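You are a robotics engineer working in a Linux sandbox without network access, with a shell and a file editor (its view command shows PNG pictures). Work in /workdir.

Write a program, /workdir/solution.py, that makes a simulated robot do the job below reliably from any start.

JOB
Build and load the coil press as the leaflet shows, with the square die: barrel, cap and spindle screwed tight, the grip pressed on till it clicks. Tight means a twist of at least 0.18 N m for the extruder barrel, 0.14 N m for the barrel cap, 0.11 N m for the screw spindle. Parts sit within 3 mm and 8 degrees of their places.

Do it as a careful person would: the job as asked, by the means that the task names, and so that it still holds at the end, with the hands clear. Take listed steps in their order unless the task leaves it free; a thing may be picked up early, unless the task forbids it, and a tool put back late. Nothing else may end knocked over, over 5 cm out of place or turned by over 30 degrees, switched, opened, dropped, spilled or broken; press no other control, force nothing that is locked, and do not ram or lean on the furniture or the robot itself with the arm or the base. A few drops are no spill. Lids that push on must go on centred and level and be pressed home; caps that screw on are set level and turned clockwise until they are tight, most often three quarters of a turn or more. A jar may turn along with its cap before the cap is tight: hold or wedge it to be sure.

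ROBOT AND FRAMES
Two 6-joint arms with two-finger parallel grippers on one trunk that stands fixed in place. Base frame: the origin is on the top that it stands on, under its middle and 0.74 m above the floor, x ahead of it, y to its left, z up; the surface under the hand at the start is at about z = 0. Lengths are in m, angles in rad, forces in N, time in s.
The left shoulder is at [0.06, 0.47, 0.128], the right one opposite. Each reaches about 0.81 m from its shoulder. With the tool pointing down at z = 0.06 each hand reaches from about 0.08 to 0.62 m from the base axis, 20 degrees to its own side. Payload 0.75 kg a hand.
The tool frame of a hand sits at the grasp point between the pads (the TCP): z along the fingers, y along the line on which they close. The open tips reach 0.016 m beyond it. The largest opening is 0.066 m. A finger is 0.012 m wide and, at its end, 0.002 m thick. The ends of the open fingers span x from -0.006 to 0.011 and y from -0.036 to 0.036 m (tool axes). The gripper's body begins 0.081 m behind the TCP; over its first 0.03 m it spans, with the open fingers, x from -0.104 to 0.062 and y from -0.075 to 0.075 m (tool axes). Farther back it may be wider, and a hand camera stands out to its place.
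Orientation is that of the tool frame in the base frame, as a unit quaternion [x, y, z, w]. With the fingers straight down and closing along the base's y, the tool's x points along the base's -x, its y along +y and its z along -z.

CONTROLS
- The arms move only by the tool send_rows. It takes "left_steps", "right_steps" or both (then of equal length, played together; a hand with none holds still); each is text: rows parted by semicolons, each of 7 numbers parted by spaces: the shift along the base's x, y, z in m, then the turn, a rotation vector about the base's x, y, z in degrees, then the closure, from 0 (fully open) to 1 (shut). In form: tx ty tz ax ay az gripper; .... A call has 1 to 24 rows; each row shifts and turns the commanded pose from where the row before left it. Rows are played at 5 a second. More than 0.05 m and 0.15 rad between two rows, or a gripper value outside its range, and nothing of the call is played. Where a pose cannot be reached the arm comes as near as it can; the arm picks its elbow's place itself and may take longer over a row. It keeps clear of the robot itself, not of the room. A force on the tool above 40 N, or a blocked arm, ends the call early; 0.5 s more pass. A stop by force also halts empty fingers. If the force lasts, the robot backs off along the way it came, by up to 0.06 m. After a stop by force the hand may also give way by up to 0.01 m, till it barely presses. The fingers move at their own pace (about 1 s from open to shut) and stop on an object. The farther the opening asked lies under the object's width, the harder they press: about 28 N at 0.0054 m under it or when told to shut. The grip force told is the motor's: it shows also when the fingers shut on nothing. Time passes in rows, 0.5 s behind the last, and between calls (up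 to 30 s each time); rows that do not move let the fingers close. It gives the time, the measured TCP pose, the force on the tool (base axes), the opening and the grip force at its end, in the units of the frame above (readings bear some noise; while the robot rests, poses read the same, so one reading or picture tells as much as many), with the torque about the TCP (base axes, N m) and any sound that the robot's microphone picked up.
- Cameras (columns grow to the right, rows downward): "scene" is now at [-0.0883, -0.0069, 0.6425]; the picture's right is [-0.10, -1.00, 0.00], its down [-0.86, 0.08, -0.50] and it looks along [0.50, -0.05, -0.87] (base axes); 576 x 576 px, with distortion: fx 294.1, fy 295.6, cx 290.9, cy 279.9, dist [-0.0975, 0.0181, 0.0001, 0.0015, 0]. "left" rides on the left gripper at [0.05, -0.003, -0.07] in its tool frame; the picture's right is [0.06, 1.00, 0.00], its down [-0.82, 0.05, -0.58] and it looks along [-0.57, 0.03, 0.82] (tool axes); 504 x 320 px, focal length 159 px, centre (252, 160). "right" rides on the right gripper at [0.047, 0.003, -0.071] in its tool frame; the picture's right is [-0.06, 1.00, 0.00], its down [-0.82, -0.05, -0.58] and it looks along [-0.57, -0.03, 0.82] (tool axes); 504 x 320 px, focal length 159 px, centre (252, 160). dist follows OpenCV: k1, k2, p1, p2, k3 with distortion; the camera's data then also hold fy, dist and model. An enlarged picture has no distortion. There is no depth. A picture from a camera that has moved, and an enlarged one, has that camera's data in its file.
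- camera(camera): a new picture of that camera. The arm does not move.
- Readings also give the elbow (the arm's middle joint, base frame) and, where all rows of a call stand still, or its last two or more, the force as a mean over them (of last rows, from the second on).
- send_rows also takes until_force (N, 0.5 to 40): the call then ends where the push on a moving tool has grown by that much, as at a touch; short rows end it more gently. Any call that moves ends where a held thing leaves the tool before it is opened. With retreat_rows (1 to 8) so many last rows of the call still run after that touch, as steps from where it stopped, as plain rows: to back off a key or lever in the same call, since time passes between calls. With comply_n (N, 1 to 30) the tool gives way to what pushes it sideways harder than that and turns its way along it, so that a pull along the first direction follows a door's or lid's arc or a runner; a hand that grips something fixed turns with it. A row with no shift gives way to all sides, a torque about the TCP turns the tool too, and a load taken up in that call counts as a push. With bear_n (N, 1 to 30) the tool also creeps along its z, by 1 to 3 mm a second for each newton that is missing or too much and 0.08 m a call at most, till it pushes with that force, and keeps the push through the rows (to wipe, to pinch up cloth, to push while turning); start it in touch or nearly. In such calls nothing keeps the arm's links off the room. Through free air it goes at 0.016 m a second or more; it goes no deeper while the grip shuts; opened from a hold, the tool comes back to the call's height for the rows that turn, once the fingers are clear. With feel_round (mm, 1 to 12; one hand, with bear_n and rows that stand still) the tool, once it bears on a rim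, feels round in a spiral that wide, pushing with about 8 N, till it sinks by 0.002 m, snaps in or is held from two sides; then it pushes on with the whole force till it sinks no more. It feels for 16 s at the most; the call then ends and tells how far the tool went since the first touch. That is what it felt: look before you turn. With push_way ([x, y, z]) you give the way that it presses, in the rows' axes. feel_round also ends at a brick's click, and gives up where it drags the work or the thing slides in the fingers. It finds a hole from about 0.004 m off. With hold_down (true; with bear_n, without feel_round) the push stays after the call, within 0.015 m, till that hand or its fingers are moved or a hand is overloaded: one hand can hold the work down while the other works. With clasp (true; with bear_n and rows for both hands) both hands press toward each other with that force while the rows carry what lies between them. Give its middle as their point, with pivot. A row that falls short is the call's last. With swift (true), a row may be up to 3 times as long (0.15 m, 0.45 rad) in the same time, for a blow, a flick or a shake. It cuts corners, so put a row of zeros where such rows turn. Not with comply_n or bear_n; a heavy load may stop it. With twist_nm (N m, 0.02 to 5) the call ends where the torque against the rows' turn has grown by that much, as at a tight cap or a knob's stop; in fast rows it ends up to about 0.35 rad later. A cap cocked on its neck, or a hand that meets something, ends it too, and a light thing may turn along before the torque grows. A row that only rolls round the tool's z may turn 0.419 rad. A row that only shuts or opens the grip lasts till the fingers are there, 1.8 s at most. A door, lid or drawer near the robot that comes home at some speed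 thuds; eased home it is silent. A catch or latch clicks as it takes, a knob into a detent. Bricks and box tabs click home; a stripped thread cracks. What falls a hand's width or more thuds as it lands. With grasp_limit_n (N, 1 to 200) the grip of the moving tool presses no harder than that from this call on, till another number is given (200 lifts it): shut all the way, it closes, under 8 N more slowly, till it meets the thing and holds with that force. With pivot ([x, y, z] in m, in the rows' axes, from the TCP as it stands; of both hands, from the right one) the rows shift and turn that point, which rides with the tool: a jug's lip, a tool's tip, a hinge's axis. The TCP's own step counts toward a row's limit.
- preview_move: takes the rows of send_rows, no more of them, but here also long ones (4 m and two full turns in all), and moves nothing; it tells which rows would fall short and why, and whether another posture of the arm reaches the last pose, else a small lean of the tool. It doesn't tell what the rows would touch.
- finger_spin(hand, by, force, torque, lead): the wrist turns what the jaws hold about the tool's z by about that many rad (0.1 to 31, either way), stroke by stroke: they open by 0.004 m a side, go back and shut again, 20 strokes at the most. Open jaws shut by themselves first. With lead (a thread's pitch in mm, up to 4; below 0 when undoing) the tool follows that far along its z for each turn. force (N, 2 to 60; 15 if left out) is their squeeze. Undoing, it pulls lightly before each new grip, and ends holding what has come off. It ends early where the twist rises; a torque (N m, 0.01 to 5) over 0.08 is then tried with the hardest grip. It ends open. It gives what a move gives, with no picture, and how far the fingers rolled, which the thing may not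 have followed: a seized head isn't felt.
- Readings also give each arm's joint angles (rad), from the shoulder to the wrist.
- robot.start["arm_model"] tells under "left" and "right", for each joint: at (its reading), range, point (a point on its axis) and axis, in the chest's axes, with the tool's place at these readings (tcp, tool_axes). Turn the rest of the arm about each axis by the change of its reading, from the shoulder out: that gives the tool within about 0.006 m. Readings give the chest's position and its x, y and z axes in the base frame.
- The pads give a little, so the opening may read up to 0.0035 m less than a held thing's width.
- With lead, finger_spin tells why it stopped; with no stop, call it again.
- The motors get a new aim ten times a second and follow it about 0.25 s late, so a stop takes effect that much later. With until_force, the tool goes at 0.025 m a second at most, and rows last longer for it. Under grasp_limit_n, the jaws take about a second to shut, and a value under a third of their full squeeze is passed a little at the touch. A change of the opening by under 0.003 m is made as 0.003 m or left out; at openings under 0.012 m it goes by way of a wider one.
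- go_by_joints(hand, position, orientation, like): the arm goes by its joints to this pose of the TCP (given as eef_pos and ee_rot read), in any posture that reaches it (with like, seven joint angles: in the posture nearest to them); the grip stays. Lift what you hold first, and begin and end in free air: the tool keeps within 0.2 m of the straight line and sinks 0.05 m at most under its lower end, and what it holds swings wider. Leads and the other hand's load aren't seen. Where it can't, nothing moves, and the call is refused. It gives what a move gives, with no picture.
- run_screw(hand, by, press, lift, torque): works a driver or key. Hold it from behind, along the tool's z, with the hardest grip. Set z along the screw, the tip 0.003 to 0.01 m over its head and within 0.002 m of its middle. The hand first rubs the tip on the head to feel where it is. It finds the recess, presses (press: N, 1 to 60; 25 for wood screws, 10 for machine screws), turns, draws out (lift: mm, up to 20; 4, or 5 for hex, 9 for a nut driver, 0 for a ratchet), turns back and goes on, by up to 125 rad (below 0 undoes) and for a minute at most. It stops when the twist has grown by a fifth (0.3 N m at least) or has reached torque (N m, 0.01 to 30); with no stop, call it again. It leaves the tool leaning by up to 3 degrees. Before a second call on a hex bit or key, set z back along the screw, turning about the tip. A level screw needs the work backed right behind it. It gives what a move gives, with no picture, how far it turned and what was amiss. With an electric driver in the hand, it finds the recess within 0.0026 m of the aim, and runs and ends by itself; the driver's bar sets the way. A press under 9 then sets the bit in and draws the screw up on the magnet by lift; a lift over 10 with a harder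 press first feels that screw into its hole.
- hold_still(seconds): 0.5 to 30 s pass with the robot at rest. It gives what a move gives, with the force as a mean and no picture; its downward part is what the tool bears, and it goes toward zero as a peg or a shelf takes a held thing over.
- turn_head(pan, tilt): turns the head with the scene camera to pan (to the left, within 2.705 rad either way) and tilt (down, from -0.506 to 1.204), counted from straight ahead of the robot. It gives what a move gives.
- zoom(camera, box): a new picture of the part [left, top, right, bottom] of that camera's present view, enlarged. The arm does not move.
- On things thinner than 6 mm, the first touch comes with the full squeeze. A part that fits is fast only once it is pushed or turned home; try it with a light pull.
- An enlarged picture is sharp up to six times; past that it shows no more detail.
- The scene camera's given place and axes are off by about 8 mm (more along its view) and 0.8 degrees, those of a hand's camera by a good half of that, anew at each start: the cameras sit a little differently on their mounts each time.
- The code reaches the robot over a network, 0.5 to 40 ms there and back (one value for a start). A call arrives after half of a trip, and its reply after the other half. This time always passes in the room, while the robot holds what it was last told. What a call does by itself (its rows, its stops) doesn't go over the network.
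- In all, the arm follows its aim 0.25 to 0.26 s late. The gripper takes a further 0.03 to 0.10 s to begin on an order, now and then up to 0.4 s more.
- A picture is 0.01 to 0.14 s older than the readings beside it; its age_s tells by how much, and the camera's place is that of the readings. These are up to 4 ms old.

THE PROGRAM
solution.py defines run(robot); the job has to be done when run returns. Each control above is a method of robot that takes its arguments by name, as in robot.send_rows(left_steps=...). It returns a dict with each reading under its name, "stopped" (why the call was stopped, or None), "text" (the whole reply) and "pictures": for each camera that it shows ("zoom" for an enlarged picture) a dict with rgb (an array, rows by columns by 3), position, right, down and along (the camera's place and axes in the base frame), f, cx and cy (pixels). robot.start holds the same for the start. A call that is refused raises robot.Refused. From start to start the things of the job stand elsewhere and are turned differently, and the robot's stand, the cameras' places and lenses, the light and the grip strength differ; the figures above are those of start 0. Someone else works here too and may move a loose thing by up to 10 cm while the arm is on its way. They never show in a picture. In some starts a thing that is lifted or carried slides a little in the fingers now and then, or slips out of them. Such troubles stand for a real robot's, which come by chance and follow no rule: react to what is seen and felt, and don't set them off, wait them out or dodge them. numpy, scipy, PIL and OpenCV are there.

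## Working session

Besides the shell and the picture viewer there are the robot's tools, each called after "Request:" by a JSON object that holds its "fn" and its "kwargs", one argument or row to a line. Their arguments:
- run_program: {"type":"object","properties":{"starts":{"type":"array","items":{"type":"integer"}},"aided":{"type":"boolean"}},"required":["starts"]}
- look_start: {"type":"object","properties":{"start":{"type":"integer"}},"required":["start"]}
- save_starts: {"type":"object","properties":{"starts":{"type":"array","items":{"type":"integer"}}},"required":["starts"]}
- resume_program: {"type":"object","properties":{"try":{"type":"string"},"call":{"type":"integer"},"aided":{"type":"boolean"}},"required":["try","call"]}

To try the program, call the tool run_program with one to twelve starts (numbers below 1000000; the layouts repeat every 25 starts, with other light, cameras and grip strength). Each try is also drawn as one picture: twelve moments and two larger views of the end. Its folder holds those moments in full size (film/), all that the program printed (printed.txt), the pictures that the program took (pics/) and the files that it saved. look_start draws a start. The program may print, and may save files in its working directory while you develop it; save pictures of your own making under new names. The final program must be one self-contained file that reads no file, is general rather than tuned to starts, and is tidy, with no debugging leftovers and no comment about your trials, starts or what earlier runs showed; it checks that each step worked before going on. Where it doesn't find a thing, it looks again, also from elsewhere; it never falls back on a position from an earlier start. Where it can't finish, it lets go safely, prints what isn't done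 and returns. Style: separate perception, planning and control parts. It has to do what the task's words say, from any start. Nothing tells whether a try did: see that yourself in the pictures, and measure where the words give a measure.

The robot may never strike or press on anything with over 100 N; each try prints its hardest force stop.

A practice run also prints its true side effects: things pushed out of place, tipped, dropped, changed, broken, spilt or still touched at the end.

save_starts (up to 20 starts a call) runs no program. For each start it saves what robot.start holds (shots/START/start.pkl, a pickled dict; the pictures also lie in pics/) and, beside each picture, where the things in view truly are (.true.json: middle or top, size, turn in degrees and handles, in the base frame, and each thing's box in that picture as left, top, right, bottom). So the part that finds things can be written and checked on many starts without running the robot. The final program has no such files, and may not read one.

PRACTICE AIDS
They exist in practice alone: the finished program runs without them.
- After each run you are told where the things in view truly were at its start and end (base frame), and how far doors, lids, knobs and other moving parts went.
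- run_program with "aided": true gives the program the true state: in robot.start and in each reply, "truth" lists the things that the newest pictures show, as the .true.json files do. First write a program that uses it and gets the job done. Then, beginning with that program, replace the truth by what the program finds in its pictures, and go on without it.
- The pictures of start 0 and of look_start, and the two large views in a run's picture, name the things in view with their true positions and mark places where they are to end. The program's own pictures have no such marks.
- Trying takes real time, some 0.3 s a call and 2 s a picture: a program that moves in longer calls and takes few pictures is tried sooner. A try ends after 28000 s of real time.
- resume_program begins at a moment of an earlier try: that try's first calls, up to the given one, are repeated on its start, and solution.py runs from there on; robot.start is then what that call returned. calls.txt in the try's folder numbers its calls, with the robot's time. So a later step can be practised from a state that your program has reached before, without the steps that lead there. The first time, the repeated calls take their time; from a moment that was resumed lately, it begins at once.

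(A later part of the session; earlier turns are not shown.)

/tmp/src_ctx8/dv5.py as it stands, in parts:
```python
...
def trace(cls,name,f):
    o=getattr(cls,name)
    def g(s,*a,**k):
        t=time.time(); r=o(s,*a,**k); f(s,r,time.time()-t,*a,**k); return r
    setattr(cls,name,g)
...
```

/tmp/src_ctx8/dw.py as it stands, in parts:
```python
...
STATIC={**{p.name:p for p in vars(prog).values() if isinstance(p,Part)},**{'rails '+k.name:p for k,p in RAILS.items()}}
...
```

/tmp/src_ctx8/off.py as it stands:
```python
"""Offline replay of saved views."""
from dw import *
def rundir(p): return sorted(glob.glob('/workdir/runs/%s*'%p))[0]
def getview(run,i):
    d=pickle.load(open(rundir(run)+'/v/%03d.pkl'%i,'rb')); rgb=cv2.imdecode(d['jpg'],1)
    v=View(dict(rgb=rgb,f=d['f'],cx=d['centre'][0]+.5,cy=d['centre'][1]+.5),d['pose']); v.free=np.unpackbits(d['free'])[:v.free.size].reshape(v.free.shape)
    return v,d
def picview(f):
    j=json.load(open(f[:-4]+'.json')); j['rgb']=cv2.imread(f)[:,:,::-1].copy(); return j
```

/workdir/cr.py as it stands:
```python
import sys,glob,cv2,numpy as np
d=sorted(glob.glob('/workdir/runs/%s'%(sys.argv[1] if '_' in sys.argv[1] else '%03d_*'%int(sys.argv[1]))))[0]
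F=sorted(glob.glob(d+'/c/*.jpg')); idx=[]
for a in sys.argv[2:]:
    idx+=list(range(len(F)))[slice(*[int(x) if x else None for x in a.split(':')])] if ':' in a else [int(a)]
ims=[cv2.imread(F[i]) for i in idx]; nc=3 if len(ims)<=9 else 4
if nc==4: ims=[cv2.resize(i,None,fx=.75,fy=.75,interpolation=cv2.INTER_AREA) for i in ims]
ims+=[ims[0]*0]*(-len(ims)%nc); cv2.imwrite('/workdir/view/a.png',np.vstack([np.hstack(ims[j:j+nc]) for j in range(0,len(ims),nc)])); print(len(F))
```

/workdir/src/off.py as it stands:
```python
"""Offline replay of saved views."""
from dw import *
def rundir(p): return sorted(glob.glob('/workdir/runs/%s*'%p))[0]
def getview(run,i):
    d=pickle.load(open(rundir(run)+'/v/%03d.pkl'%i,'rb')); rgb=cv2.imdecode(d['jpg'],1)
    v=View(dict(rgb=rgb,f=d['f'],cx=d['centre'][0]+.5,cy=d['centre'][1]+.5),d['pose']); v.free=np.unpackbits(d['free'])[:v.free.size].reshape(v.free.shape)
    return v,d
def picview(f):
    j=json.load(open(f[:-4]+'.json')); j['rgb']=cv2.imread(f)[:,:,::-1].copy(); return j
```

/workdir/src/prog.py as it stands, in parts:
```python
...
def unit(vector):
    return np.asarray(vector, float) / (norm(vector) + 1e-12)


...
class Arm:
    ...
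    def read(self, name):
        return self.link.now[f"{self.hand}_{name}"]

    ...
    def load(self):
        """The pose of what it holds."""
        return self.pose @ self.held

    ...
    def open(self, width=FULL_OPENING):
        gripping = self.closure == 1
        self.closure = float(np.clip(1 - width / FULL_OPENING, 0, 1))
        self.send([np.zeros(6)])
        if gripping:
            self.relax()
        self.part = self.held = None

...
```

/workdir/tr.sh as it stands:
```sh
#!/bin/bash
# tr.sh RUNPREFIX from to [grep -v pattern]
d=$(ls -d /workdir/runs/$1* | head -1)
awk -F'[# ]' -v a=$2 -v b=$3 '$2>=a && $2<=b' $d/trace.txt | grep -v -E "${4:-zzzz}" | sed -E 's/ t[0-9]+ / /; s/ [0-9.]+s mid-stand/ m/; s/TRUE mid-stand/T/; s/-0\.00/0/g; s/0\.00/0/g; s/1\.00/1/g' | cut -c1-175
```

Request:
{"fn": "run_program", "kwargs": {
  "starts": [151,152,153,160,165,164],
  "aided": true
}}

```text
start 151: the program ran to its end; ended at 1773 s after 941 calls; force stops 0; side effects: none; picture: runs/051_start151/film.png
truly, at the start (base frame, m): extruder stand middle [0.53, -0.075, 0.046], turned 90.0 degrees; sealing ring middle [0.49, -0.345, 0.023], turned 90.0 degrees; square die middle [0.58, -0.295, 0.023], turned 90.0 degrees; terracotta clay plug middle [0.393, -0.024, 0.024], turned 55.0 degrees; white clay plug middle [0.508, 0.122, 0.024], turned -124.0 degrees; extruder piston middle [0.399, 0.106, 0.022], turned 153.0 degrees; extruder barrel middle [0.399, -0.265, 0.036], turned -172.0 degrees; barrel cap middle [0.667, 0.171, 0.011], turned 81.0 degrees; screw spindle middle [0.618, 0.256, 0.021], turned 129.0 degrees; black hand grip middle [0.49, 0.22, 0.022], turned -23.0 degrees; coil press leaflet middle [0.213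, -0.087, 0.133], turned 90.0 degrees; folded teal t-shirt middle [0.546, 0.668, 0.031], turned 91.0 degrees; folded teal t-shirt middle [0.537, 0.663, 0.01], turned 89.0 degrees; strap die middle [0.58, -0.225, 0.023], turned 90.0 degrees; coil press ware board middle [0.51, -0.075, 0.02], turned 90.0 degrees; teal t-shirt middle [0.382, 0.415, 0.035], its own corners (two of the hem, then the upper outer ends) [[0.462, 0.409, 0.002], [0.383, 0.389, 0.001], [0.364, 0.513, 0.001], [0.442, 0.341, 0.003]], the middle of its top edge [0.289, 0.467, 0.002], 18% lying open
truly, at the end (base frame, m): extruder stand middle [0.528, -0.075, 0.046], turned 91.0 degrees; sealing ring middle [0.529, -0.076, 0.064], turned 87.0 degrees; extruder barrel middle [0.528, -0.075, 0.114], turned 62.0 degrees; barrel cap middle [0.528, -0.075, 0.161], turned 179.0 degrees; screw spindle middle [0.528, -0.075, 0.193], turned -161.0 degrees; black hand grip middle [0.528, -0.075, 0.227], turned -130.0 degrees; blue towel middle [0.322, -0.541, 0.019], its own corners [[0.266, -0.623, 0.001], [0.216, -0.476, 0.002], [0.312, -0.466, 0.029], [0.437, -0.581, 0.001]], 25% lying open; teal t-shirt middle [0.382, 0.415, 0.035], its own corners (two of the hem, then the upper outer ends) [[0.462, 0.409, 0.002], [0.383, 0.389, 0.001], [0.364, 0.513, 0.001], [0.442, 0.341, 0.003]], the middle of its top edge [0.289, 0.467, 0.002], 18% lying open; folded teal t-shirt middle [0.546, 0.668, 0.031], turned 91.0 degrees; folded teal t-shirt middle [0.537, 0.663, 0.01], turned 89.0 degrees; round die middle [0.58, -0.365, 0.023], turned 90.0 degrees
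#89 The sealing ring is in place.
#119 The square die is in place.
#376 The extruder barrel stopped turning under a twist of 0.11 N m.
#378 The extruder barrel is in place.
#406 The terracotta clay plug is in place.
#456 The white clay plug is in place.
#465 Trouble: the extruder piston does not lie as it was seen.
#523 The extruder piston is in place.
#690 The barrel cap stopped turning under a twist of 0.32 N m.
#692 The barrel cap is in place.
#708 Trouble: the screw spindle slipped out of the fingers.
#881 The screw spindle stopped turning under a twist of 0.17 N m.
#883 The screw spindle is in place.
#939 The black hand grip is in place.
#939 The coil press is built and loaded.

start 152: the program ran to its end; ended at 3308 s after 1426 calls; force stops 0; side effects: none; picture: runs/051_start152/film.png
truly, at the start (base frame, m): extruder stand middle [0.53, -0.075, 0.046], turned 90.0 degrees; sealing ring middle [0.49, -0.345, 0.023], turned 90.0 degrees; square die middle [0.58, -0.295, 0.023], turned 90.0 degrees; terracotta clay plug middle [0.674, 0.051, 0.012], turned 25.0 degrees; white clay plug middle [0.403, -0.118, 0.024], turned 106.0 degrees; extruder piston middle [0.609, 0.042, 0.022], turned -149.0 degrees; extruder barrel middle [0.388, -0.328, 0.035], turned 101.0 degrees; barrel cap middle [0.481, 0.144, 0.023], turned 107.0 degrees; screw spindle middle [0.522, 0.29, 0.018], turned 60.0 degrees; black hand grip middle [0.628, 0.271, 0.02], turned -41.0 degrees; folded teal t-shirt middle [0.546, 0.668, 0.031], turned 91.0 degrees; folded teal t-shirt middle [0.537, 0.663, 0.01], turned 89.0 degrees; coil press leaflet middle [0.244, -0.032, 0.133], turned 93.0 degrees; teal t-shirt middle [0.382, 0.415, 0.035], its own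 corners (two of the hem, then the upper outer ends) [[0.462, 0.409, 0.002], [0.383, 0.389, 0.001], [0.364, 0.513, 0.001], [0.442, 0.341, 0.003]], the middle of its top edge [0.289, 0.467, 0.002], 18% lying open; coil press ware board middle [0.51, -0.075, 0.02], turned 90.0 degrees; strap die middle [0.58, -0.225, 0.023], turned 90.0 degrees
truly, at the end (base frame, m): extruder stand middle [0.53, -0.075, 0.046], turned 90.0 degrees; sealing ring middle [0.532, -0.076, 0.064], turned 87.0 degrees; extruder barrel middle [0.53, -0.075, 0.114], turned 27.0 degrees; barrel cap middle [0.53, -0.075, 0.161], turned -95.0 degrees; screw spindle middle [0.423, 0.101, 0.024], turned -160.0 degrees; black hand grip middle [0.628, 0.272, 0.02], turned -41.0 degrees; blue towel middle [0.322, -0.541, 0.019], its own corners [[0.266, -0.623, 0.001], [0.216, -0.476, 0.002], [0.312, -0.466, 0.029], [0.437, -0.581, 0.001]], 25% lying open; teal t-shirt middle [0.382, 0.415, 0.035], its own corners (two of the hem, then the upper outer ends) [[0.462, 0.409, 0.002], [0.383, 0.389, 0.001], [0.364, 0.513, 0.001], [0.442, 0.341, 0.003]], the middle of its top edge [0.289, 0.467, 0.002], 18% lying open; folded teal t-shirt middle [0.546, 0.668, 0.031], turned 91.0 degrees; folded teal t-shirt middle [0.537, 0.663, 0.01], turned 89.0 degrees; round die middle [0.58, -0.365, 0.023], turned 90.0 degrees
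#96 The sealing ring is in place.
#123 The square die is in place.
#305 The extruder barrel stopped turning under a twist of 0.24 N m.
#307 The extruder barrel is in place.
#365 The terracotta clay plug is in place.
#396 The white clay plug is in place.
#429 Trouble: the extruder piston does not lie as it was seen.
#468 The extruder piston is in place.
#634 The barrel cap stopped turning under a twist of 0.44 N m.
#636 The barrel cap is in place.
#715 Trouble: no grasp of the screw spindle reaches the press.
#801 Trouble: no grasp of the screw spindle reaches the press.
#878 Trouble: no grasp of the screw spindle reaches the press.
#959 Trouble: no grasp of the screw spindle reaches the press.
#1043 Trouble: no grasp of the screw spindle reaches the press.
#1119 Trouble: no grasp of the screw spindle reaches the press.
#1198 Trouble: no grasp of the screw spindle reaches the press.
#1276 Trouble: no grasp of the screw spindle reaches the press.
#1342 Trouble: no grasp of the screw spindle reaches the press.
#1424 Trouble: no grasp of the screw spindle reaches the press.
#1424 Stopped: the screw spindle could not be built in. Not built in: screw spindle, black hand grip.

start 153: the program ran to its end; ended at 1396 s after 589 calls; force stops 0; side effects: none; picture: runs/051_start153/film.png
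truly, at the start (base frame, m): extruder stand middle [0.531, -0.074, 0.046], turned 88.0 degrees; sealing ring middle [0.482, -0.342, 0.023], turned 88.0 degrees; square die middle [0.574, -0.295, 0.023], turned 88.0 degrees; terracotta clay plug middle [0.598, 0.073, 0.024], turned -154.0 degrees; white clay plug middle [0.43, 0.003, 0.024], turned 11.0 degrees; extruder piston middle [0.424, 0.062, 0.022], turned 95.0 degrees; extruder barrel middle [0.374, -0.285, 0.033], turned 148.0 degrees; barrel cap middle [0.499, 0.068, 0.023], turned 78.0 degrees; screw spindle middle [0.59, 0.272, 0.017], turned 106.0 degrees; black hand grip middle [0.529, 0.195, 0.022], turned -36.0 degrees; coil press leaflet middle [0.231, -0.064, 0.133], turned 88.0 degrees; coil press ware board middle [0.511, -0.073, 0.02], turned 88.0 degrees; teal t-shirt middle [0.382, 0.415, 0.035], its own corners (two of the hem, then the upper outer ends) [[0.462, 0.409, 0.002], [0.383, 0.389, 0.001], [0.364, 0.513, 0.001], [0.442, 0.341, 0.003]], the middle of its top edge [0.289, 0.467, 0.002], 18% lying open; strap die middle [0.576, -0.225, 0.023], turned 88.0 degrees; round die middle [0.571, -0.365, 0.023], turned 88.0 degrees; blue towel middle [0.322, -0.541, 0.019], its own corners [[0.266, -0.623, 0.001], [0.216, -0.476, 0.002], [0.312, -0.466, 0.029], [0.437, -0.581, 0.001]], 25% lying open
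truly, at the end (base frame, m): extruder stand middle [0.531, -0.073, 0.046], turned 88.0 degrees; sealing ring middle [0.532, -0.074, 0.064], turned 85.0 degrees; terracotta clay plug middle [0.531, -0.074, 0.098], turned 91.0 degrees; white clay plug middle [0.531, -0.073, 0.122], turned -28.0 degrees; extruder piston middle [0.397, -0.007, 0.022], turned 71.0 degrees; extruder barrel middle [0.531, -0.073, 0.114], turned -88.0 degrees; barrel cap middle [0.499, 0.068, 0.023], turned 78.0 degrees; screw spindle middle [0.591, 0.273, 0.017], turned 68.0 degrees; black hand grip middle [0.529, 0.195, 0.022], turned -36.0 degrees; blue towel middle [0.322, -0.541, 0.019], its own corners [[0.266, -0.623, 0.001], [0.216, -0.476, 0.002], [0.312, -0.466, 0.029], [0.437, -0.581, 0.001]], 25% lying open; teal t-shirt middle [0.382, 0.415, 0.035], its own corners (two of the hem, then the upper outer ends) [[0.462, 0.409, 0.002], [0.383, 0.389, 0.001], [0.364, 0.513, 0.001], [0.442, 0.341, 0.003]], the middle of its top edge [0.289, 0.467, 0.002], 18% lying open; folded teal t-shirt middle [0.546, 0.668, 0.031], turned 91.0 degrees; folded teal t-shirt middle [0.537, 0.663, 0.01], turned 89.0 degrees; round die middle [0.572, -0.365, 0.023], turned 88.0 degrees
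#91 The sealing ring is in place.
#120 The square die is in place.
#126 Trouble: the extruder barrel is not where it was seen.
#325 The extruder barrel stopped turning under a twist of 0.23 N m.
#327 The extruder barrel is in place.
#380 The terracotta clay plug is in place.
#410 The white clay plug is in place.
#441 Trouble: the extruder piston does not lie as it was seen.
#457 Trouble: the extruder piston does not lie as it was seen.
#473 Trouble: the extruder piston does not lie as it was seen.
#489 Trouble: the extruder piston does not lie as it was seen.
#505 Trouble: the extruder piston does not lie as it was seen.
#521 Trouble: the extruder piston does not lie as it was seen.
#538 Trouble: the extruder piston does not lie as it was seen.
#554 Trouble: the extruder piston does not lie as it was seen.
#571 Trouble: the extruder piston does not lie as it was seen.
#587 Trouble: the extruder piston does not lie as it was seen.
#587 Stopped: the extruder piston could not be built in. Not built in: extruder piston, barrel cap, screw spindle, black hand grip.

start 160: the program ran to its end; ended at 2150 s after 1062 calls; force stops 0; side effects: none; picture: runs/051_start160/film.png
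truly, at the start (base frame, m): extruder stand middle [0.479, -0.107, 0.046], turned 155.0 degrees; sealing ring middle [0.49, -0.345, 0.023], turned 90.0 degrees; square die middle [0.58, -0.295, 0.023], turned 90.0 degrees; terracotta clay plug middle [0.675, 0.029, 0.012], turned -36.0 degrees; white clay plug middle [0.417, 0.027, 0.024], turned 37.0 degrees; extruder piston middle [0.503, 0.048, 0.022], turned -107.0 degrees; extruder barrel middle [0.652, -0.33, 0.032], turned 6.0 degrees; barrel cap middle [0.408, 0.11, 0.023], turned 134.0 degrees; screw spindle middle [0.331, 0.238, 0.012], turned 159.0 degrees; black hand grip middle [0.583, 0.225, 0.022], turned -102.0 degrees; coil press leaflet middle [0.206, -0.119, 0.133], turned 102.0 degrees; coil press ware board middle [0.51, -0.075, 0.02], turned 90.0 degrees; strap die middle [0.58, -0.225, 0.023], turned 90.0 degrees; round die middle [0.58, -0.365, 0.023], turned 90.0 degrees; blue towel middle [0.322, -0.541, 0.019], its own corners [[0.266, -0.623, 0.001], [0.216, -0.476, 0.002], [0.312, -0.466, 0.029], [0.437, -0.581, 0.001]], 25% lying open; teal t-shirt middle [0.382, 0.415, 0.035], its own corners (two of the hem, then the upper outer ends) [[0.462, 0.409, 0.002], [0.383, 0.389, 0.001], [0.364, 0.513, 0.001], [0.442, 0.341, 0.003]], the middle of its top edge [0.289, 0.467, 0.002], 18% lying open
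truly, at the end (base frame, m): extruder stand middle [0.48, -0.107, 0.046], turned 155.0 degrees; sealing ring middle [0.48, -0.108, 0.064], turned 86.0 degrees; terracotta clay plug middle [0.479, -0.106, 0.098], turned -44.0 degrees; white clay plug middle [0.48, -0.107, 0.122], turned 96.0 degrees; extruder piston middle [0.48, -0.108, 0.144], turned -68.0 degrees; extruder barrel middle [0.48, -0.107, 0.114], turned 53.0 degrees; barrel cap middle [0.42, 0.047, 0.023], turned 141.0 degrees; screw spindle middle [0.331, 0.238, 0.012], turned 159.0 degrees; black hand grip middle [0.584, 0.225, 0.022], turned -102.0 degrees; blue towel middle [0.322, -0.541, 0.019], its own corners [[0.266, -0.623, 0.001], [0.216, -0.476, 0.002], [0.312, -0.466, 0.029], [0.437, -0.581, 0.001]], 25% lying open; teal t-shirt middle [0.382, 0.415, 0.035], its own corners (two of the hem, then the upper outer ends) [[0.462, 0.409, 0.002], [0.383, 0.389, 0.001], [0.364, 0.513, 0.001], [0.442, 0.341, 0.003]], the middle of its top edge [0.289, 0.467, 0.002], 18% lying open; folded teal t-shirt middle [0.546, 0.668, 0.031], turned 91.0 degrees; folded teal t-shirt middle [0.537, 0.663, 0.01], turned 89.0 degrees; round die middle [0.58, -0.365, 0.023], turned 90.0 degrees
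#88 The sealing ring is in place.
#118 The square die is in place.
#246 The extruder barrel stopped turning under a twist of 0.18 N m.
#248 The extruder barrel is in place.
#284 The terracotta clay plug is in place.
#318 The white clay plug is in place.
#353 The extruder piston is in place.
#428 Trouble: no grasp of the barrel cap reaches the press.
#503 Trouble: no grasp of the barrel cap reaches the press.
#572 Trouble: no grasp of the barrel cap reaches the press.
#641 Trouble: no grasp of the barrel cap reaches the press.
#709 Trouble: no grasp of the barrel cap reaches the press.
#780 Trouble: no grasp of the barrel cap reaches the press.
#848 Trouble: no grasp of the barrel cap reaches the press.
#917 Trouble: no grasp of the barrel cap reaches the press.
#988 Trouble: no grasp of the barrel cap reaches the press.
#1060 Trouble: no grasp of the barrel cap reaches the press.
#1060 Stopped: the barrel cap could not be built in. Not built in: barrel cap, screw spindle, black hand grip.

start 165: the program ran to its end; ended at 2688 s after 885 calls; force stops 0; side effects: none; picture: runs/051_start165/film.png
truly, at the start (base frame, m): extruder stand middle [0.601, 0.149, 0.045], turned -8.0 degrees; sealing ring middle [0.485, -0.344, 0.023], turned 89.0 degrees; square die middle [0.576, -0.295, 0.023], turned 89.0 degrees; terracotta clay plug middle [0.352, 0.06, 0.016], turned 85.0 degrees; white clay plug middle [0.639, 0.034, 0.024], turned 112.0 degrees; extruder piston middle [0.438, 0.0, 0.022], turned 28.0 degrees; extruder barrel middle [0.403, -0.245, 0.037], turned -139.0 degrees; barrel cap middle [0.439, 0.123, 0.023], turned 2.0 degrees; screw spindle middle [0.407, 0.18, 0.024], turned -118.0 degrees; black hand grip middle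 [0.572, 0.278, 0.018], turned 115.0 degrees; coil press leaflet middle [0.223, -0.082, 0.133], turned 88.0 degrees; coil press ware board middle [0.509, -0.074, 0.02], turned 89.0 degrees; teal t-shirt middle [0.382, 0.415, 0.035], its own corners (two of the hem, then the upper outer ends) [[0.462, 0.409, 0.002], [0.383, 0.389, 0.001], [0.364, 0.513, 0.001], [0.442, 0.341, 0.003]], the middle of its top edge [0.289, 0.467, 0.002], 18% lying open; strap die middle [0.577, -0.225, 0.023], turned 89.0 degrees; round die middle [0.575, -0.365, 0.023], turned 89.0 degrees; blue towel middle [0.322, -0.541, 0.019], its own corners [[0.266, -0.623, 0.001], [0.216, -0.476, 0.002], [0.312, -0.466, 0.029], [0.437, -0.581, 0.001]], 25% lying open
truly, at the end (base frame, m): extruder stand middle [0.62, 0.142, 0.045], turned -25.0 degrees; sealing ring middle [0.622, 0.142, 0.063], turned 116.0 degrees; terracotta clay plug middle [0.623, 0.141, 0.097], turned 110.0 degrees; white clay plug middle [0.625, 0.142, 0.121], turned 104.0 degrees; extruder piston middle [0.625, 0.142, 0.143], turned 76.0 degrees; extruder barrel middle [0.623, 0.142, 0.113], turned -14.0 degrees; barrel cap middle [0.625, 0.142, 0.16], turned -76.0 degrees; screw spindle middle [0.408, 0.179, 0.024], turned -117.0 degrees; black hand grip middle [0.572, 0.278, 0.018], turned 116.0 degrees; blue towel middle [0.322, -0.541, 0.019], its own corners [[0.266, -0.623, 0.001], [0.216, -0.476, 0.002], [0.312, -0.466, 0.029], [0.437, -0.581, 0.001]], 25% lying open; teal t-shirt middle [0.382, 0.415, 0.035], its own corners (two of the hem, then the upper outer ends) [[0.462, 0.409, 0.002], [0.383, 0.389, 0.001], [0.364, 0.513, 0.001], [0.442, 0.341, 0.003]], the middle of its top edge [0.289, 0.467, 0.002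], 18% lying open; folded teal t-shirt middle [0.546, 0.668, 0.031], turned 91.0 degrees; folded teal t-shirt middle [0.537, 0.663, 0.01], turned 89.0 degrees; round die middle [0.575, -0.365, 0.023], turned 89.0 degrees
#105 Trouble: the fingers missed the sealing ring.
#123 Trouble: the sealing ring slipped out of the fingers.
#160 The sealing ring is in place.
#174 Trouble: stopped in row 19 (right hand): the held thing left the tool; the commanded pose is now the measured one.
#175 Trouble: the square die slipped out of the fingers.
#217 The square die is in place.
#413 The extruder barrel stopped turning under a twist of 0.04 N m.
#415 The extruder barrel is in place.
#477 The terracotta clay plug is in place.
#518 The white clay plug is in place.
#557 The extruder piston is in place.
#685 The barrel cap stopped turning under a twist of 0.19 N m.
#687 The barrel cap is in place.
#691 Trouble: no hand can take the screw spindle as it lies.
#695 Trouble: no hand can take the screw spindle as it lies.
#699 Trouble: no hand can take the screw spindle as it lies.
#715 Trouble: the screw spindle is not where it was seen.
#767 Trouble: the screw spindle is not where it was seen.
#812 Trouble: the screw spindle is nowhere to be seen.
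#828 Trouble: no hand can take the screw spindle as it lies.
#833 Trouble: no hand can take the screw spindle as it lies.
#838 Trouble: no hand can take the screw spindle as it lies.
#883 Trouble: the screw spindle is nowhere to be seen.
#883 Stopped: the screw spindle could not be built in. Not built in: screw spindle, black hand grip.

start 164: the program ran to its end; ended at 1892 s after 991 calls; force stops 0; side effects: none; picture: runs/051_start164/film.png
truly, at the start (base frame, m): extruder stand middle [0.548, -0.069, 0.046], turned 91.0 degrees; sealing ring middle [0.511, -0.34, 0.023], turned 91.0 degrees; square die middle [0.6, -0.289, 0.023], turned 91.0 degrees; terracotta clay plug middle [0.432, -0.081, 0.024], turned 103.0 degrees; white clay plug middle [0.608, 0.137, 0.024], turned 83.0 degrees; extruder piston middle [0.385, 0.133, 0.016], turned 15.0 degrees; extruder barrel middle [0.41, -0.244, 0.032], turned 65.0 degrees; barrel cap middle [0.682, 0.097, 0.011], turned -104.0 degrees; screw spindle middle [0.449, 0.255, 0.024], turned -93.0 degrees; black hand grip middle [0.542, 0.208, 0.022], turned 130.0 degrees; coil press leaflet middle [0.217, -0.03, 0.133], turned 96.0 degrees; folded teal t-shirt middle [0.546, 0.668, 0.031], turned 91.0 degrees; folded teal t-shirt middle [0.537, 0.663, 0.01], turned 89.0 degrees; teal t-shirt middle [0.382, 0.415, 0.035], its own corners (two of the hem, then the upper outer ends) [[0.462, 0.409, 0.002], [0.383, 0.389, 0.001], [0.364, 0.513, 0.001], [0.442, 0.341, 0.003]], the middle of its top edge [0.289, 0.467, 0.002], 18% lying open; coil press ware board middle [0.528, -0.069, 0.02], turned 91.0 degrees; strap die middle [0.6, -0.219, 0.023], turned 91.0 degrees
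truly, at the end (base frame, m): extruder stand middle [0.543, -0.059, 0.046], turned 81.0 degrees; sealing ring middle [0.523, 0.002, 0.055], turned 171.0 degrees; white clay plug middle [0.544, -0.059, 0.122], turned 72.0 degrees; extruder barrel middle [0.543, -0.059, 0.115], turned 49.0 degrees; barrel cap middle [0.543, -0.059, 0.162], turned -10.0 degrees; screw spindle middle [0.543, -0.059, 0.193], turned -138.0 degrees; black hand grip middle [0.543, -0.059, 0.227], turned 62.0 degrees; coil press ware board middle [0.529, -0.069, 0.02], turned 91.0 degrees; strap die middle [0.601, -0.218, 0.023], turned 91.0 degrees; teal t-shirt middle [0.382, 0.415, 0.035], its own corners (two of the hem, then the upper outer ends) [[0.462, 0.409, 0.002], [0.383, 0.389, 0.001], [0.364, 0.513, 0.001], [0.442, 0.341, 0.003]], the middle of its top edge [0.289, 0.467, 0.002], 18% lying open; coil press leaflet middle [0.217, -0.03, 0.133], turned 96.0 degrees; folded teal t-shirt middle [0.546, 0.668, 0.031], turned 91.0 degrees; round die middle [0.602, -0.358, 0.023], turned 91.0 degrees; folded teal t-shirt middle [0.537, 0.663, 0.01], turned 89.0 degrees
#81 Trouble: stopped in row 10 (right hand): the held thing left the tool; the commanded pose is now the measured one.
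#82 Trouble: the sealing ring slipped out of the fingers.
#87 The sealing ring is not in its seat.
#102 Trouble: the fingers missed the sealing ring.
#116 Trouble: the fingers missed the sealing ring.
#136 Trouble: the sealing ring slipped out of the fingers.
#146 The sealing ring is in place.
#171 The square die stayed on the rim.
#188 The square die stayed on the rim.
#200 The square die stayed on the rim.
#212 The square die stayed on the rim.
#232 The square die is in place.
#358 The extruder barrel stopped turning under a twist of 0.36 N m.
#360 The extruder barrel is in place.
#388 The terracotta clay plug is in place.
#443 The white clay plug is in place.
#452 Trouble: the extruder piston does not lie as it was seen.
#467 Trouble: the extruder piston does not lie as it was seen.
#530 The extruder piston is in place.
#672 The barrel cap stopped turning under a twist of 0.41 N m.
#674 The barrel cap is in place.
#908 The screw spindle stopped turning under a twist of 0.21 N m.
#910 The screw spindle is in place.
#925 Trouble: stopped in row 9 (left hand): the held thing left the tool; the commanded pose is now the measured one.
#926 Trouble: the black hand grip slipped out of the fingers.
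#983 Trouble: the right arm has no free way.
#984 Trouble: the right arm has no free way.
#985 Trouble: the right arm has no free way.
#986 Trouble: the right arm has no free way.
#987 Trouble: the right arm has no free way.
#988 Trouble: the right arm has no free way.
#989 Trouble: the right arm has no free way.
#990 Trouble: the right arm has no free way.
#991 Trouble: the right arm has no free way.
#991 Stopped: the black hand grip could not be built in. Not built in: black hand grip.
#991 Trouble: the right arm has no free way.
```

```bash
cd /workdir && ./tr.sh 051_start153 425 460 "foot|place " | head -30; python cr.py 051_start153 $(grep -E "^#4(3[5-9]|4[01]|5[0-7]) .* c[0-9]+ " runs/051_start153/trace.txt | sed -E 's/.* c([0-9]+) [lr] .*/\1/' | head -6 | tr '\n' ' ')
```

```text
#425  c72 l ruder piston [425.6 54.9 53.5](-0.01 0 1) e0.76 c1 s0.68 d [0.9 0.6 -0.3] m [-106.8 136.8 51.0] T [-106.0 135.0 51.0] y95 t0
#425 held [10.1 0.1 26.5](-0.40 -0.01 -0.92) op 0.0304
#425 picked held [10.1 0.1 26.5](-0.40 -0.01 -0.92) op 0.0304
#425 LAY l extruder piston [398.6 -12.1 12.0](0 0 1)
#427  c73 l ruder piston [398.2 -11.6 54.7](-0.02 0 1) e0.74 c1 s0.67 d [0.1 -0.1 -0.2] m [-134.2 70.3 52.2] T [-134.0 68.0 54.0] y72 t1
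#427 held [10.1 0.2 26.7](-0.41 -0.01 -0.91) op 0.0304
#431   delivery l cost 2.5 0.4s
#431   delivery r cost 0.9 0.3s
#437  c74 r ruder piston [402.8 -14.1 14.1](-0.34 -0.02 0.94) e0.74 c1 s0.68 d [1.0 -1.1 2.7] m [-133.0 67.7 11.0] T [-134.0 66.0 10.0] y71 t0
#437   delivery r cost 1.3 0.4s
#437 PICK r extruder piston cost 1.3 lean 46 tool [-0.1   0.64 -0.77] -> [532.3 -82.0 162.5](0 0 1)
#441  c75 r ruder piston [398.1 -14.9 12.9](-0.01 -0.01 1) e0.78 c1 s0.76 d [-0.7 -0.4 -2.4] m [-134.2 67.0 10.4] T [-134.0 66.0 10.0] y71 t0
#441 >> Trouble: the extruder piston does not lie as it was seen.
#441 SEARCH extruder piston
#449 survey 21.7s
#449   delivery l cost 2.9 0.4s
#449   delivery r cost 0.9 0.4s
#453  c76 r ruder piston [402.2 -14.8 13.9](-0.35 -0.01 0.94) e0.72 c1 s0.65 d [5.6 0.4 1.6] m [-133.6 67.1 10.8] T [-134.0 66.0 10.0] y71 t0
#453   delivery r cost 1.3 0.4s
#453 PICK r extruder piston cost 1.3 lean 46 tool [-0.1   0.63 -0.77] -> [532.3 -82.0 162.5](0 0 1)
#457  c77 r ruder piston [398.2 -14.8 12.6](-0.01 -0.01 1) e0.77 c1 s0.76 d [0.1 0.2 -2.8] m [-134.2 67.1 10.1] T [-134.0 66.0 10.0] y71 t0
#457 >> Trouble: the extruder piston does not lie as it was seen.
#457 SEARCH extruder piston
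94
```

View /workdir/view/a.png

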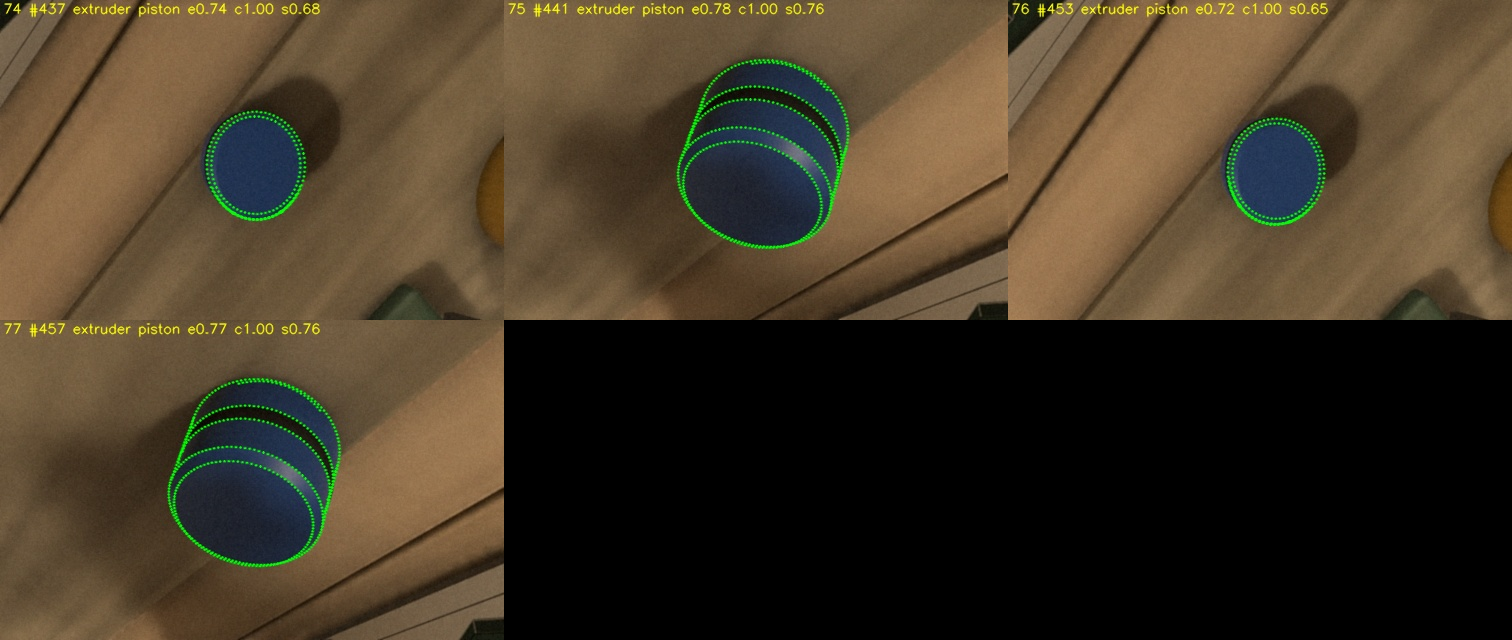

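```bash
cd /workdir && ./tr.sh 051_start160 353 410 "foot|place |held|shut" | head -24;  ./tr.sh 051_start152 655 700 "foot|place |held|shut" | head -22
```

```text
#353  c65 r ruder piston [470.2 -104.4 134.8](0.01 -0.02 1) e0.87 c1 s0.83 d [-0.2 -0.4 1.2] m [-0.2 -0.4 133.2] T [0.0 0.0 132.0] y-68 t0
#353   on press [0.1 0.3 123.2](-0.01 0.02 1) yaw 0
#353 >> The extruder piston is in place.
#353 checkpoint 6 call 353
#353 ===== barrel cap wall 637
#353   delivery l cost inf 0.5s
#353   delivery r cost inf 1.3s
#359  c66 l barrel cap [401.3 113.4 12.3](-0.03 -0.01 1) e0.85 c0.99 s0.87 d [1.2 -1.1 0.2] m [-69.5 217.6 11.7] T [-71.0 217.0 11.0] y134 t0
#359   delivery l cost inf 0.6s
#359   ferry left 8.7 s cost 6.2
#359 PICK l barrel cap cost 6.2 lean 0 tool [-0. -0. -1.] -> [410.7 90.1 12.0](0 0 1)
#363  c67 l barrel cap [400.6 112.7 12.3](-0.01 0.01 1) e0.80 c1 s0.83 d [-0.4 -0.6 0.1] m [-69.9 217.0 11.8] T [-71.0 217.0 11.0] y134 t0
#369  c68 l barrel cap [398.6 113.0 51.9](0 -0.01 1) e0.75 c1 s0.67 d [-0.7 0.1 0.8] m [-71.8 217.1 51.3] T [-72.0 217.0 50.0] y134 t1
#369 LAY l barrel cap [410.7 90.1 12.0](0 0 1)
#371  c69 l barrel cap [410.7 88.5 54.5](-0.01 0 1) e0.77 c1 s0.68 d [-0.0 0.0 0.0] m [-59.8 192.7 53.9] T [-61.0 193.0 52.0] y137 t1
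#375   delivery l cost inf 0.5s
#375   delivery r cost inf 1.5s
#378  c70 l barrel cap [411.4 88.2 12.3](0 0.01 1) e0.83 c1 s0.86 d [-0.6 -1.0 -1.2] m [-59.0 192.4 11.7] T [-59.0 193.0 11.0] y137 t0
#378   delivery l cost inf 0.6s
#378   ferry left 8.4 s cost 6.2
#378 PICK l barrel cap cost 6.2 lean 15 tool [ 0.17 -0.2  -0.97] -> [410.7 50.1 12.0](0 0 1)
#381  c71 l barrel cap [411.6 89.1 12.3](0 0.01 1) e0.84 c1 s0.87 d [0.2 1.0 0.0] m [-58.8 193.5 11.7] T [-59.0 193.0 11.0] y137 t0
#388  c72 l barrel cap [410.8 92.5 46.2](-0.01 -0.01 1) e0.80 c1 s0.73 d [-0.6 -0.2 0.5] m [-59.6 196.7 45.6] T [-60.0 196.0 45.0] y137 t1
#388 LAY l barrel cap [410.7 50.1 12.0](0 0 1)
#658   delivery l cost inf 0.1s
#658   delivery r cost inf 0.1s
#661  c98 l crew spindle [414.7 67.4 19.1](0.50 0.85 0.15) e0.67 c1 s0.62 d [-2.0 -2.0 0.8] m [-110.5 178.2 13.0] T [-106.0 178.0 12.0] y-161 t81
#661   delivery l cost inf 0.1s
#661   ferry left 18.8 s cost 6.3
#661 PICK l screw spindle cost 6.3 lean 90 tool [ 0.08  0.13 -0.99] -> [416.7 68.8 25.7](0.50 0.87 0)
#664  c99 l crew spindle [415.6 66.8 15.5](0.50 0.84 0.20) e0.62 c1 s0.58 d [0.7 -0.9 -1.9] m [-109.8 177.3 11.2] T [-106.0 178.0 12.0] y-161 t81
#672  c100 l crew spindle [416.3 66.6 56.2](0.49 0.85 0.17) e0.60 c1 s0.57 d [-0.6 0.7 -0.5] m [-109.2 177.4 51.0] T [-105.0 178.0 52.0] y-164 t81
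#672 LAY l screw spindle [416.7 68.8 25.7](0.50 0.87 0)
#674  c101 l crew spindle [416.8 70.5 67.8](0.50 0.87 -0.03) e0.59 c1 s0.57 d [-0.0 -0.1 0.2] m [-108.5 181.8 54.6] T [-104.0 182.0 55.0] y138 t92
#678   delivery l cost inf 0.1s
#678   delivery r cost inf 0.0s
#681  c102 l crew spindle [414.1 66.9 18.8](0.50 0.85 0.15) e0.68 c1 s0.63 d [-1.3 -1.8 -0.0] m [-111.2 177.7 12.9] T [-107.0 177.0 12.0] y-159 t81
#681   delivery l cost inf 0.1s
#681   ferry left 16.3 s cost 6.3
#681 PICK l screw spindle cost 6.3 lean 90 tool [ 0.08  0.13 -0.99] -> [416.7 68.8 25.7](0.50 0.87 0)
#684  c103 l crew spindle [414.9 65.8 16.1](0.50 0.85 0.17) e0.63 c1 s0.60 d [0.7 -1.2 -1.9] m [-110.5 176.5 11.0] T [-107.0 177.0 12.0] y-159 t81
#692  c104 l crew spindle [416.1 63.6 57.0](0.49 0.85 0.16) e0.61 c1 s0.58 d [-0.6 0.4 -0.0] m [-109.5 174.4 51.4] T [-106.0 175.0 52.0] y-166 t81
#692 LAY l screw spindle [416.7 68.8 25.7](0.50 0.87 0)
#694  c105 l crew spindle [415.3 70.8 66.8](0.50 0.86 -0.02) e0.57 c1 s0.56 d [-0.0 -0.0 0.0] m [-110.0 182.1 54.3] T [-106.0 182.0 55.0] y142 t91
#698   delivery l cost inf 0.1s
#698   delivery r cost inf 0.1s
```

```bash
cd /workdir && ./tr.sh 051_start164 64 146 "place |delivery" | cut -c1-150 | head -70
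```

```text
#64  c14 r sealing ring [512.4 -338.1 21.2](0 0 1) e0.90 c0.99 s0.87 d [-2.1 1.7 0.9] m [-38.7 -270.0 11.6] T [-37.0 -271.0 11.0] y91 t0
#64 PICK r sealing ring cost 0.8 lean 40 tool [-0.11 -0.63 -0.77] -> [551.1 -68.1 80.0](0 0 1)
#68  c15 r sealing ring [513.3 -338.0 20.6](-0.01 0 1) e0.93 c1 s0.92 d [0.8 0.2 -0.6] m [-37.9 -269.9 11.0] T [-37.0 -271.0 11.0] y91 t0
#75 shut 20 op 3.4 F 21
#77  c16 r sealing ring [513.3 -336.0 64.3](-0.05 0 1) e0.87 c1 s0.72 d [0.5 1.1 0.2] m [-38.0 -267.9 54.7] T [-37.0 -269.0 54.0] y95 t2
#77 held [9.9 25.0 16.1](-0.65 -0.05 -0.76) op 034
#77 picked held [9.9 25.0 16.1](-0.65 -0.05 -0.76) op 034
#80  c17 r stand [549.7 -67.6 11.2](0 0 1) e0.74 c1 s0.74 d [-1.3 0.3 -0.8] 0.4s
#81 STOP stopped in row 10 (right hand): the held thing left the tool; the commanded pose is now the measured one
#81 >> Trouble: stopped in row 10 (right hand): the held thing left the tool; the commanded pose is now the measured one.
#82 >> Trouble: the sealing ring slipped out of the fingers.
#86  c18 r sealing ring [555.3 -73.8 68.4](0.08 -0.14 0.99) e0.41 c1 s0.40 d [5.7 -6.2 7.2] m [5.7 -6.2 59.6] T [1.0 -4.0 65.0] y-144 t28
#86   on press [-5.9 -5.4 57.2](-0.14 -0.08 0.99) yaw -0
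#87  c19 r sealing ring [552.1 -70.1 76.0](0.18 -0.44 0.88) e0.85 c1 s0.85 d [2.7 -3.2 -2.7] m [2.7 -3.2 66.9] T [1.0 -4.0 65.0] y-144 t28
#87   on press [-2.2 -2.2 64.8](-0.44 -0.17 0.88) yaw -86
#87 >> The sealing ring is not in its seat.
#90  c20 r sealing ring [552.0 -70.7 76.1](0.18 -0.44 0.88) e0.87 c0.73 s0.71 d [-0.1 -0.6 0.1] m [2.6 -3.8 67.0] T [1.0 -4.0 65.0] y-144 t28
#90 PICK r sealing ring cost 1.5 lean 40 tool [ 0.49  0.39 -0.78] -> [549.8 -68.0 79.2](0 0 1)
#93  c21 r sealing ring [550.8 -70.1 74.9](0.19 -0.44 0.88) e0.76 c1 s0.78 d [-1.1 0.6 -1.1] m [1.4 -3.2 65.8] T [1.0 -4.0 65.0] y-144 t28
#100 shut 20 op 0.0 F 13
#102 >> Trouble: the fingers missed the sealing ring.
#105  c22 r sealing ring [552.0 -69.3 75.3](0.20 -0.40 0.90) e0.80 c0.68 s0.63 d [0.1 1.5 -0.7] m [2.6 -2.3 66.3] T [1.0 -3.0 65.0] y-143 t27
#105 PICK r sealing ring cost 1.5 lean 40 tool [ 0.48  0.4  -0.78] -> [549.8 -68.0 79.2](0 0 1)
#109  c23 r sealing ring [550.4 -69.1 74.5](0.21 -0.40 0.89) e0.72 c1 s0.75 d [-1.6 0.2 -0.8] m [1.1 -2.1 65.5] T [1.0 -3.0 65.0] y-143 t27
#114 shut 20 op 0.0 F 22
#116 >> Trouble: the fingers missed the sealing ring.
#120  c24 r sealing ring [551.3 -68.5 74.7](0.26 -0.30 0.92) e0.79 c0.48 s0.50 d [-0.5 1.0 -0.5] m [2.1 -1.3 65.7] T [1.0 -1.0 64.0] y-141 t23
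#120 PICK r sealing ring cost 1.3 lean 40 tool [ 0.35  0.55 -0.76] -> [549.8 -68.0 79.2](0 0 1)
#124  c25 r sealing ring [550.0 -68.6 73.8](0.27 -0.30 0.92) e0.71 c1 s0.74 d [-1.2 -0.1 -0.9] m [0.8 -1.4 64.8] T [1.0 -1.0 64.0] y-141 t23
#134 shut 20 op 3.7 F 20
#135 STOP stopped in row 5 (right hand): the held thing left the tool; the commanded pose is now the measured one
#136 >> Trouble: the sealing ring slipped out of the fingers.
#140  c26 r sealing ring [553.2 -66.8 70.1](0.06 0.02 1) e0.39 c1 s0.39 d [3.5 1.2 8.9] m [3.5 1.2 61.3] T [-11.0 19.0 65.0] y-127 t26
#140   on press [1.1 -3.4 58.9](0.02 -0.06 1) yaw 0
#141  c27 r sealing ring [545.8 -52.3 71.4](-0.07 0.07 1) e0.39 c1 s0.40 d [-4.2 15.8 -7.1] m [-4.2 15.8 62.6] T [-11.0 19.0 65.0] y-127 t26
#141   on press [15.7 3.8 60.1](0.07 0.06 1) yaw -91
#145  c28 r sealing ring [552.1 -67.3 70.2](0.01 0.03 1) e0.43 c1 s0.44 d [2.3 0.7 9.0] m [2.3 0.7 61.4] T [-11.0 19.0 65.0] y-127 t26
#145   on press [0.6 -2.3 59.0](0.03 -0.01 1) yaw 0
#146  c29 r sealing ring [556.5 -63.5 63.8](0.03 -0.13 0.99) e0.47 c1 s0.48 d [6.7 4.2 -14.6] m [6.7 4.2 55.0] T [-11.0 19.0 65.0] y-127 t26
#146   on press [4.4 -6.7 52.6](-0.13 -0.03 0.99) yaw -91
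#146 >> The sealing ring is in place.
#146 checkpoint 1 call 146
#146 ===== square die wall 279
```

```bash
cd /workdir && cat > exp/o4.py <<'E'
import sys; sys.path.insert(0,'/workdir/src')
from off import *
import re
# heights of the TCP in the calls before and at each shut of a pick
for run in sys.argv[1:]:
    d=rundir(run); log=pickle.load(open(d+'/log.pkl','rb'))[1]; T=open(d+'/trace.txt').read().split('\n'); name=None
    for l in T:
        m=re.match(r'#(\d+) t\d+ PICK (.) (.*) cost',l)
        if m: n0,h,name=int(m[1]),{'l':'left','r':'right'}[m[2]],m[3]
        m=re.match(r'#(\d+) t\d+ shut',l)
        if m and name:
            n=int(m[1]); k=max(i for i in range(n0,n) if log[i][0]=='zoom')
            z=[log[i][2][h+'_eef_pos'][2]*1000 for i in range(k+1,n)]; z0=log[k-1][2][h+'_eef_pos'][2]*1000
            s='%s %s %-8s hover %.0f: %s'%(run[-3:],h[0],name.split()[-1],z0-z[-1],' '.join('%.1f'%(a-z[-1]) for a in z))
        m=re.match(r'#(\d+) t\d+ picked held \[(.*)\]\((.*)\)',l)
        if m and name:
            p=np.array(m[2].split(),float)/1000; a=unit(np.array(m[3].split(),float)); part=STATIC[name]
            if part.stands: print(s,'| tip-hold %.1f'%(1000*(((TIPS-p)@a).min()-part.hold)))
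            name=None
E
python exp/o4.py 051_start164 051_start151 | head -34
```

```text
164 r ring     hover 41: 4.8 -1.7 5.0 4.4 3.9 2.4 0.0 | tip-hold -1.4
164 r die      hover 41: 1.8 -0.8 0.6 0.0 | tip-hold -0.5
164 r plug     hover 43: 3.3 2.0 0.0 | tip-hold -1.9
164 l plug     hover 40: 2.6 -2.0 0.3 0.0 | tip-hold -0.9
164 r plug     hover 41: 2.2 -2.4 -0.7 0.0 | tip-hold -0.0
164 l piston   hover 40: 1.1 0.1 0.2 0.0 | tip-hold -1.2
164 r piston   hover 40: 2.6 -2.6 -0.7 0.0 | tip-hold -0.6
164 l cap      hover 41: -0.6 0.1 0.0 | tip-hold -0.9
164 r cap      hover 41: 0.6 -0.8 0.1 0.0 | tip-hold -0.3
164 l grip     hover 41: 2.9 0.3 0.0 | tip-hold 0.2
164 l grip     hover 40: 4.9 1.3 0.0 | tip-hold -0.6
164 r grip     hover 44: 1.6 0.1 0.0 | tip-hold -0.4
151 r ring     hover 42: 4.2 1.5 0.0 | tip-hold -1.5
151 r die      hover 38: 3.3 0.4 0.0 | tip-hold -1.5
151 r plug     hover 41: 4.6 1.2 0.0 | tip-hold -1.8
151 l plug     hover 36: 3.7 0.3 0.0 | tip-hold -0.5
151 r plug     hover 42: 3.2 1.2 0.0 | tip-hold -1.4
151 l piston   hover 37: 4.3 0.7 0.0 | tip-hold -0.6
151 r piston   hover 41: 2.1 0.9 0.0 | tip-hold 0.8
151 l cap      hover 42: 1.0 0.0 0.0 | tip-hold -1.0
151 r cap      hover 43: 3.5 0.5 0.0 | tip-hold -1.4
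151 l grip     hover 43: 3.6 0.6 0.0 | tip-hold -1.3
151 r grip     hover 38: 1.5 0.1 0.0 | tip-hold 2.3
```

```bash
cd /workdir && tail -1 runs/051_start151/trace.txt | cut -c1-400; cat > exp/o5.py <<'E'
import sys; sys.path.insert(0,'/workdir/src')
from off import *
# what happens in still calls after a move: drift vs the preceding move
rows=[]
for d in sorted(glob.glob('/workdir/runs/051_*')):
    log=pickle.load(open(d+'/log.pkl','rb'))[1]
    for h in ('left','right'):
        seq=[(i,c,k,r) for i,(c,k,r) in enumerate(log) if h+'_eef_pos' in r]
        for a,b,c in zip(seq,seq[1:],seq[2:]):
            if b[1]=='send_rows' and h+'_steps' in b[2] and 'bear_n' not in b[2]:
                st=np.array([r.split() for r in b[2][h+'_steps'].split(';')],float)
                if not st[:,:6].any(): continue
                if c[1]=='zoom': kind='zoom'
                elif c[1]=='send_rows' and 'grasp_limit_n' in c[2]: kind='shut'
                else: continue
                P=[np.array(x[3][h+'_eef_pos'])*1e3 for x in (a,b,c)]
                rows.append((kind,len(st),st[:,2].sum()*1e3,(P[1]-P[0])[2],(P[2]-P[1])[2],c[3]['t']-b[3]['t'],c[3][h+'_opening']))
for kind in ('zoom','shut'):
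  for lo,hi in ((-999,-15),(-15,-4),(-4,-1.5),(-1.5,1.5),(1.5,4),(4,15),(15,999)):
    v=np.array([r[1:] for r in rows if r[0]==kind and lo<=r[3]<hi and (kind=='zoom' or r[1]<=3)])
    if len(v): print(kind,'moved z',lo,hi,len(v),'drift',np.percentile(v[:,3],[5,25,50,75,95]).round(1),'dt %.1f'%np.median(v[:,4]))
E
python exp/o5.py
```

```text
#941 t1773 end wall 1516 cpu 247 {'turn_head': array([1.  , 0.39, 0.  ]), 'camera': array([1.  , 0.73, 0.  ]), 'send_rows': array([ 789. , 1038.2, 5042. ]), 'zoom': array([150. ,  67.4,   0. ])}
shut moved z -15 -4 95 drift [-1.5 -0.9 -0.5 -0.1  0.2] dt 1.4
shut moved z -4 -1.5 128 drift [-1.6 -1.1 -0.5 -0.2  0.5] dt 1.4
shut moved z -1.5 1.5 89 drift [-1.1 -0.5 -0.1  0.2  1. ] dt 1.3
shut moved z 1.5 4 38 drift [-0.4  0.   0.3  0.7  1.4] dt 1.3
shut moved z 4 15 5 drift [-0.6  0.   0.6  0.8  2.6] dt 1.4
```

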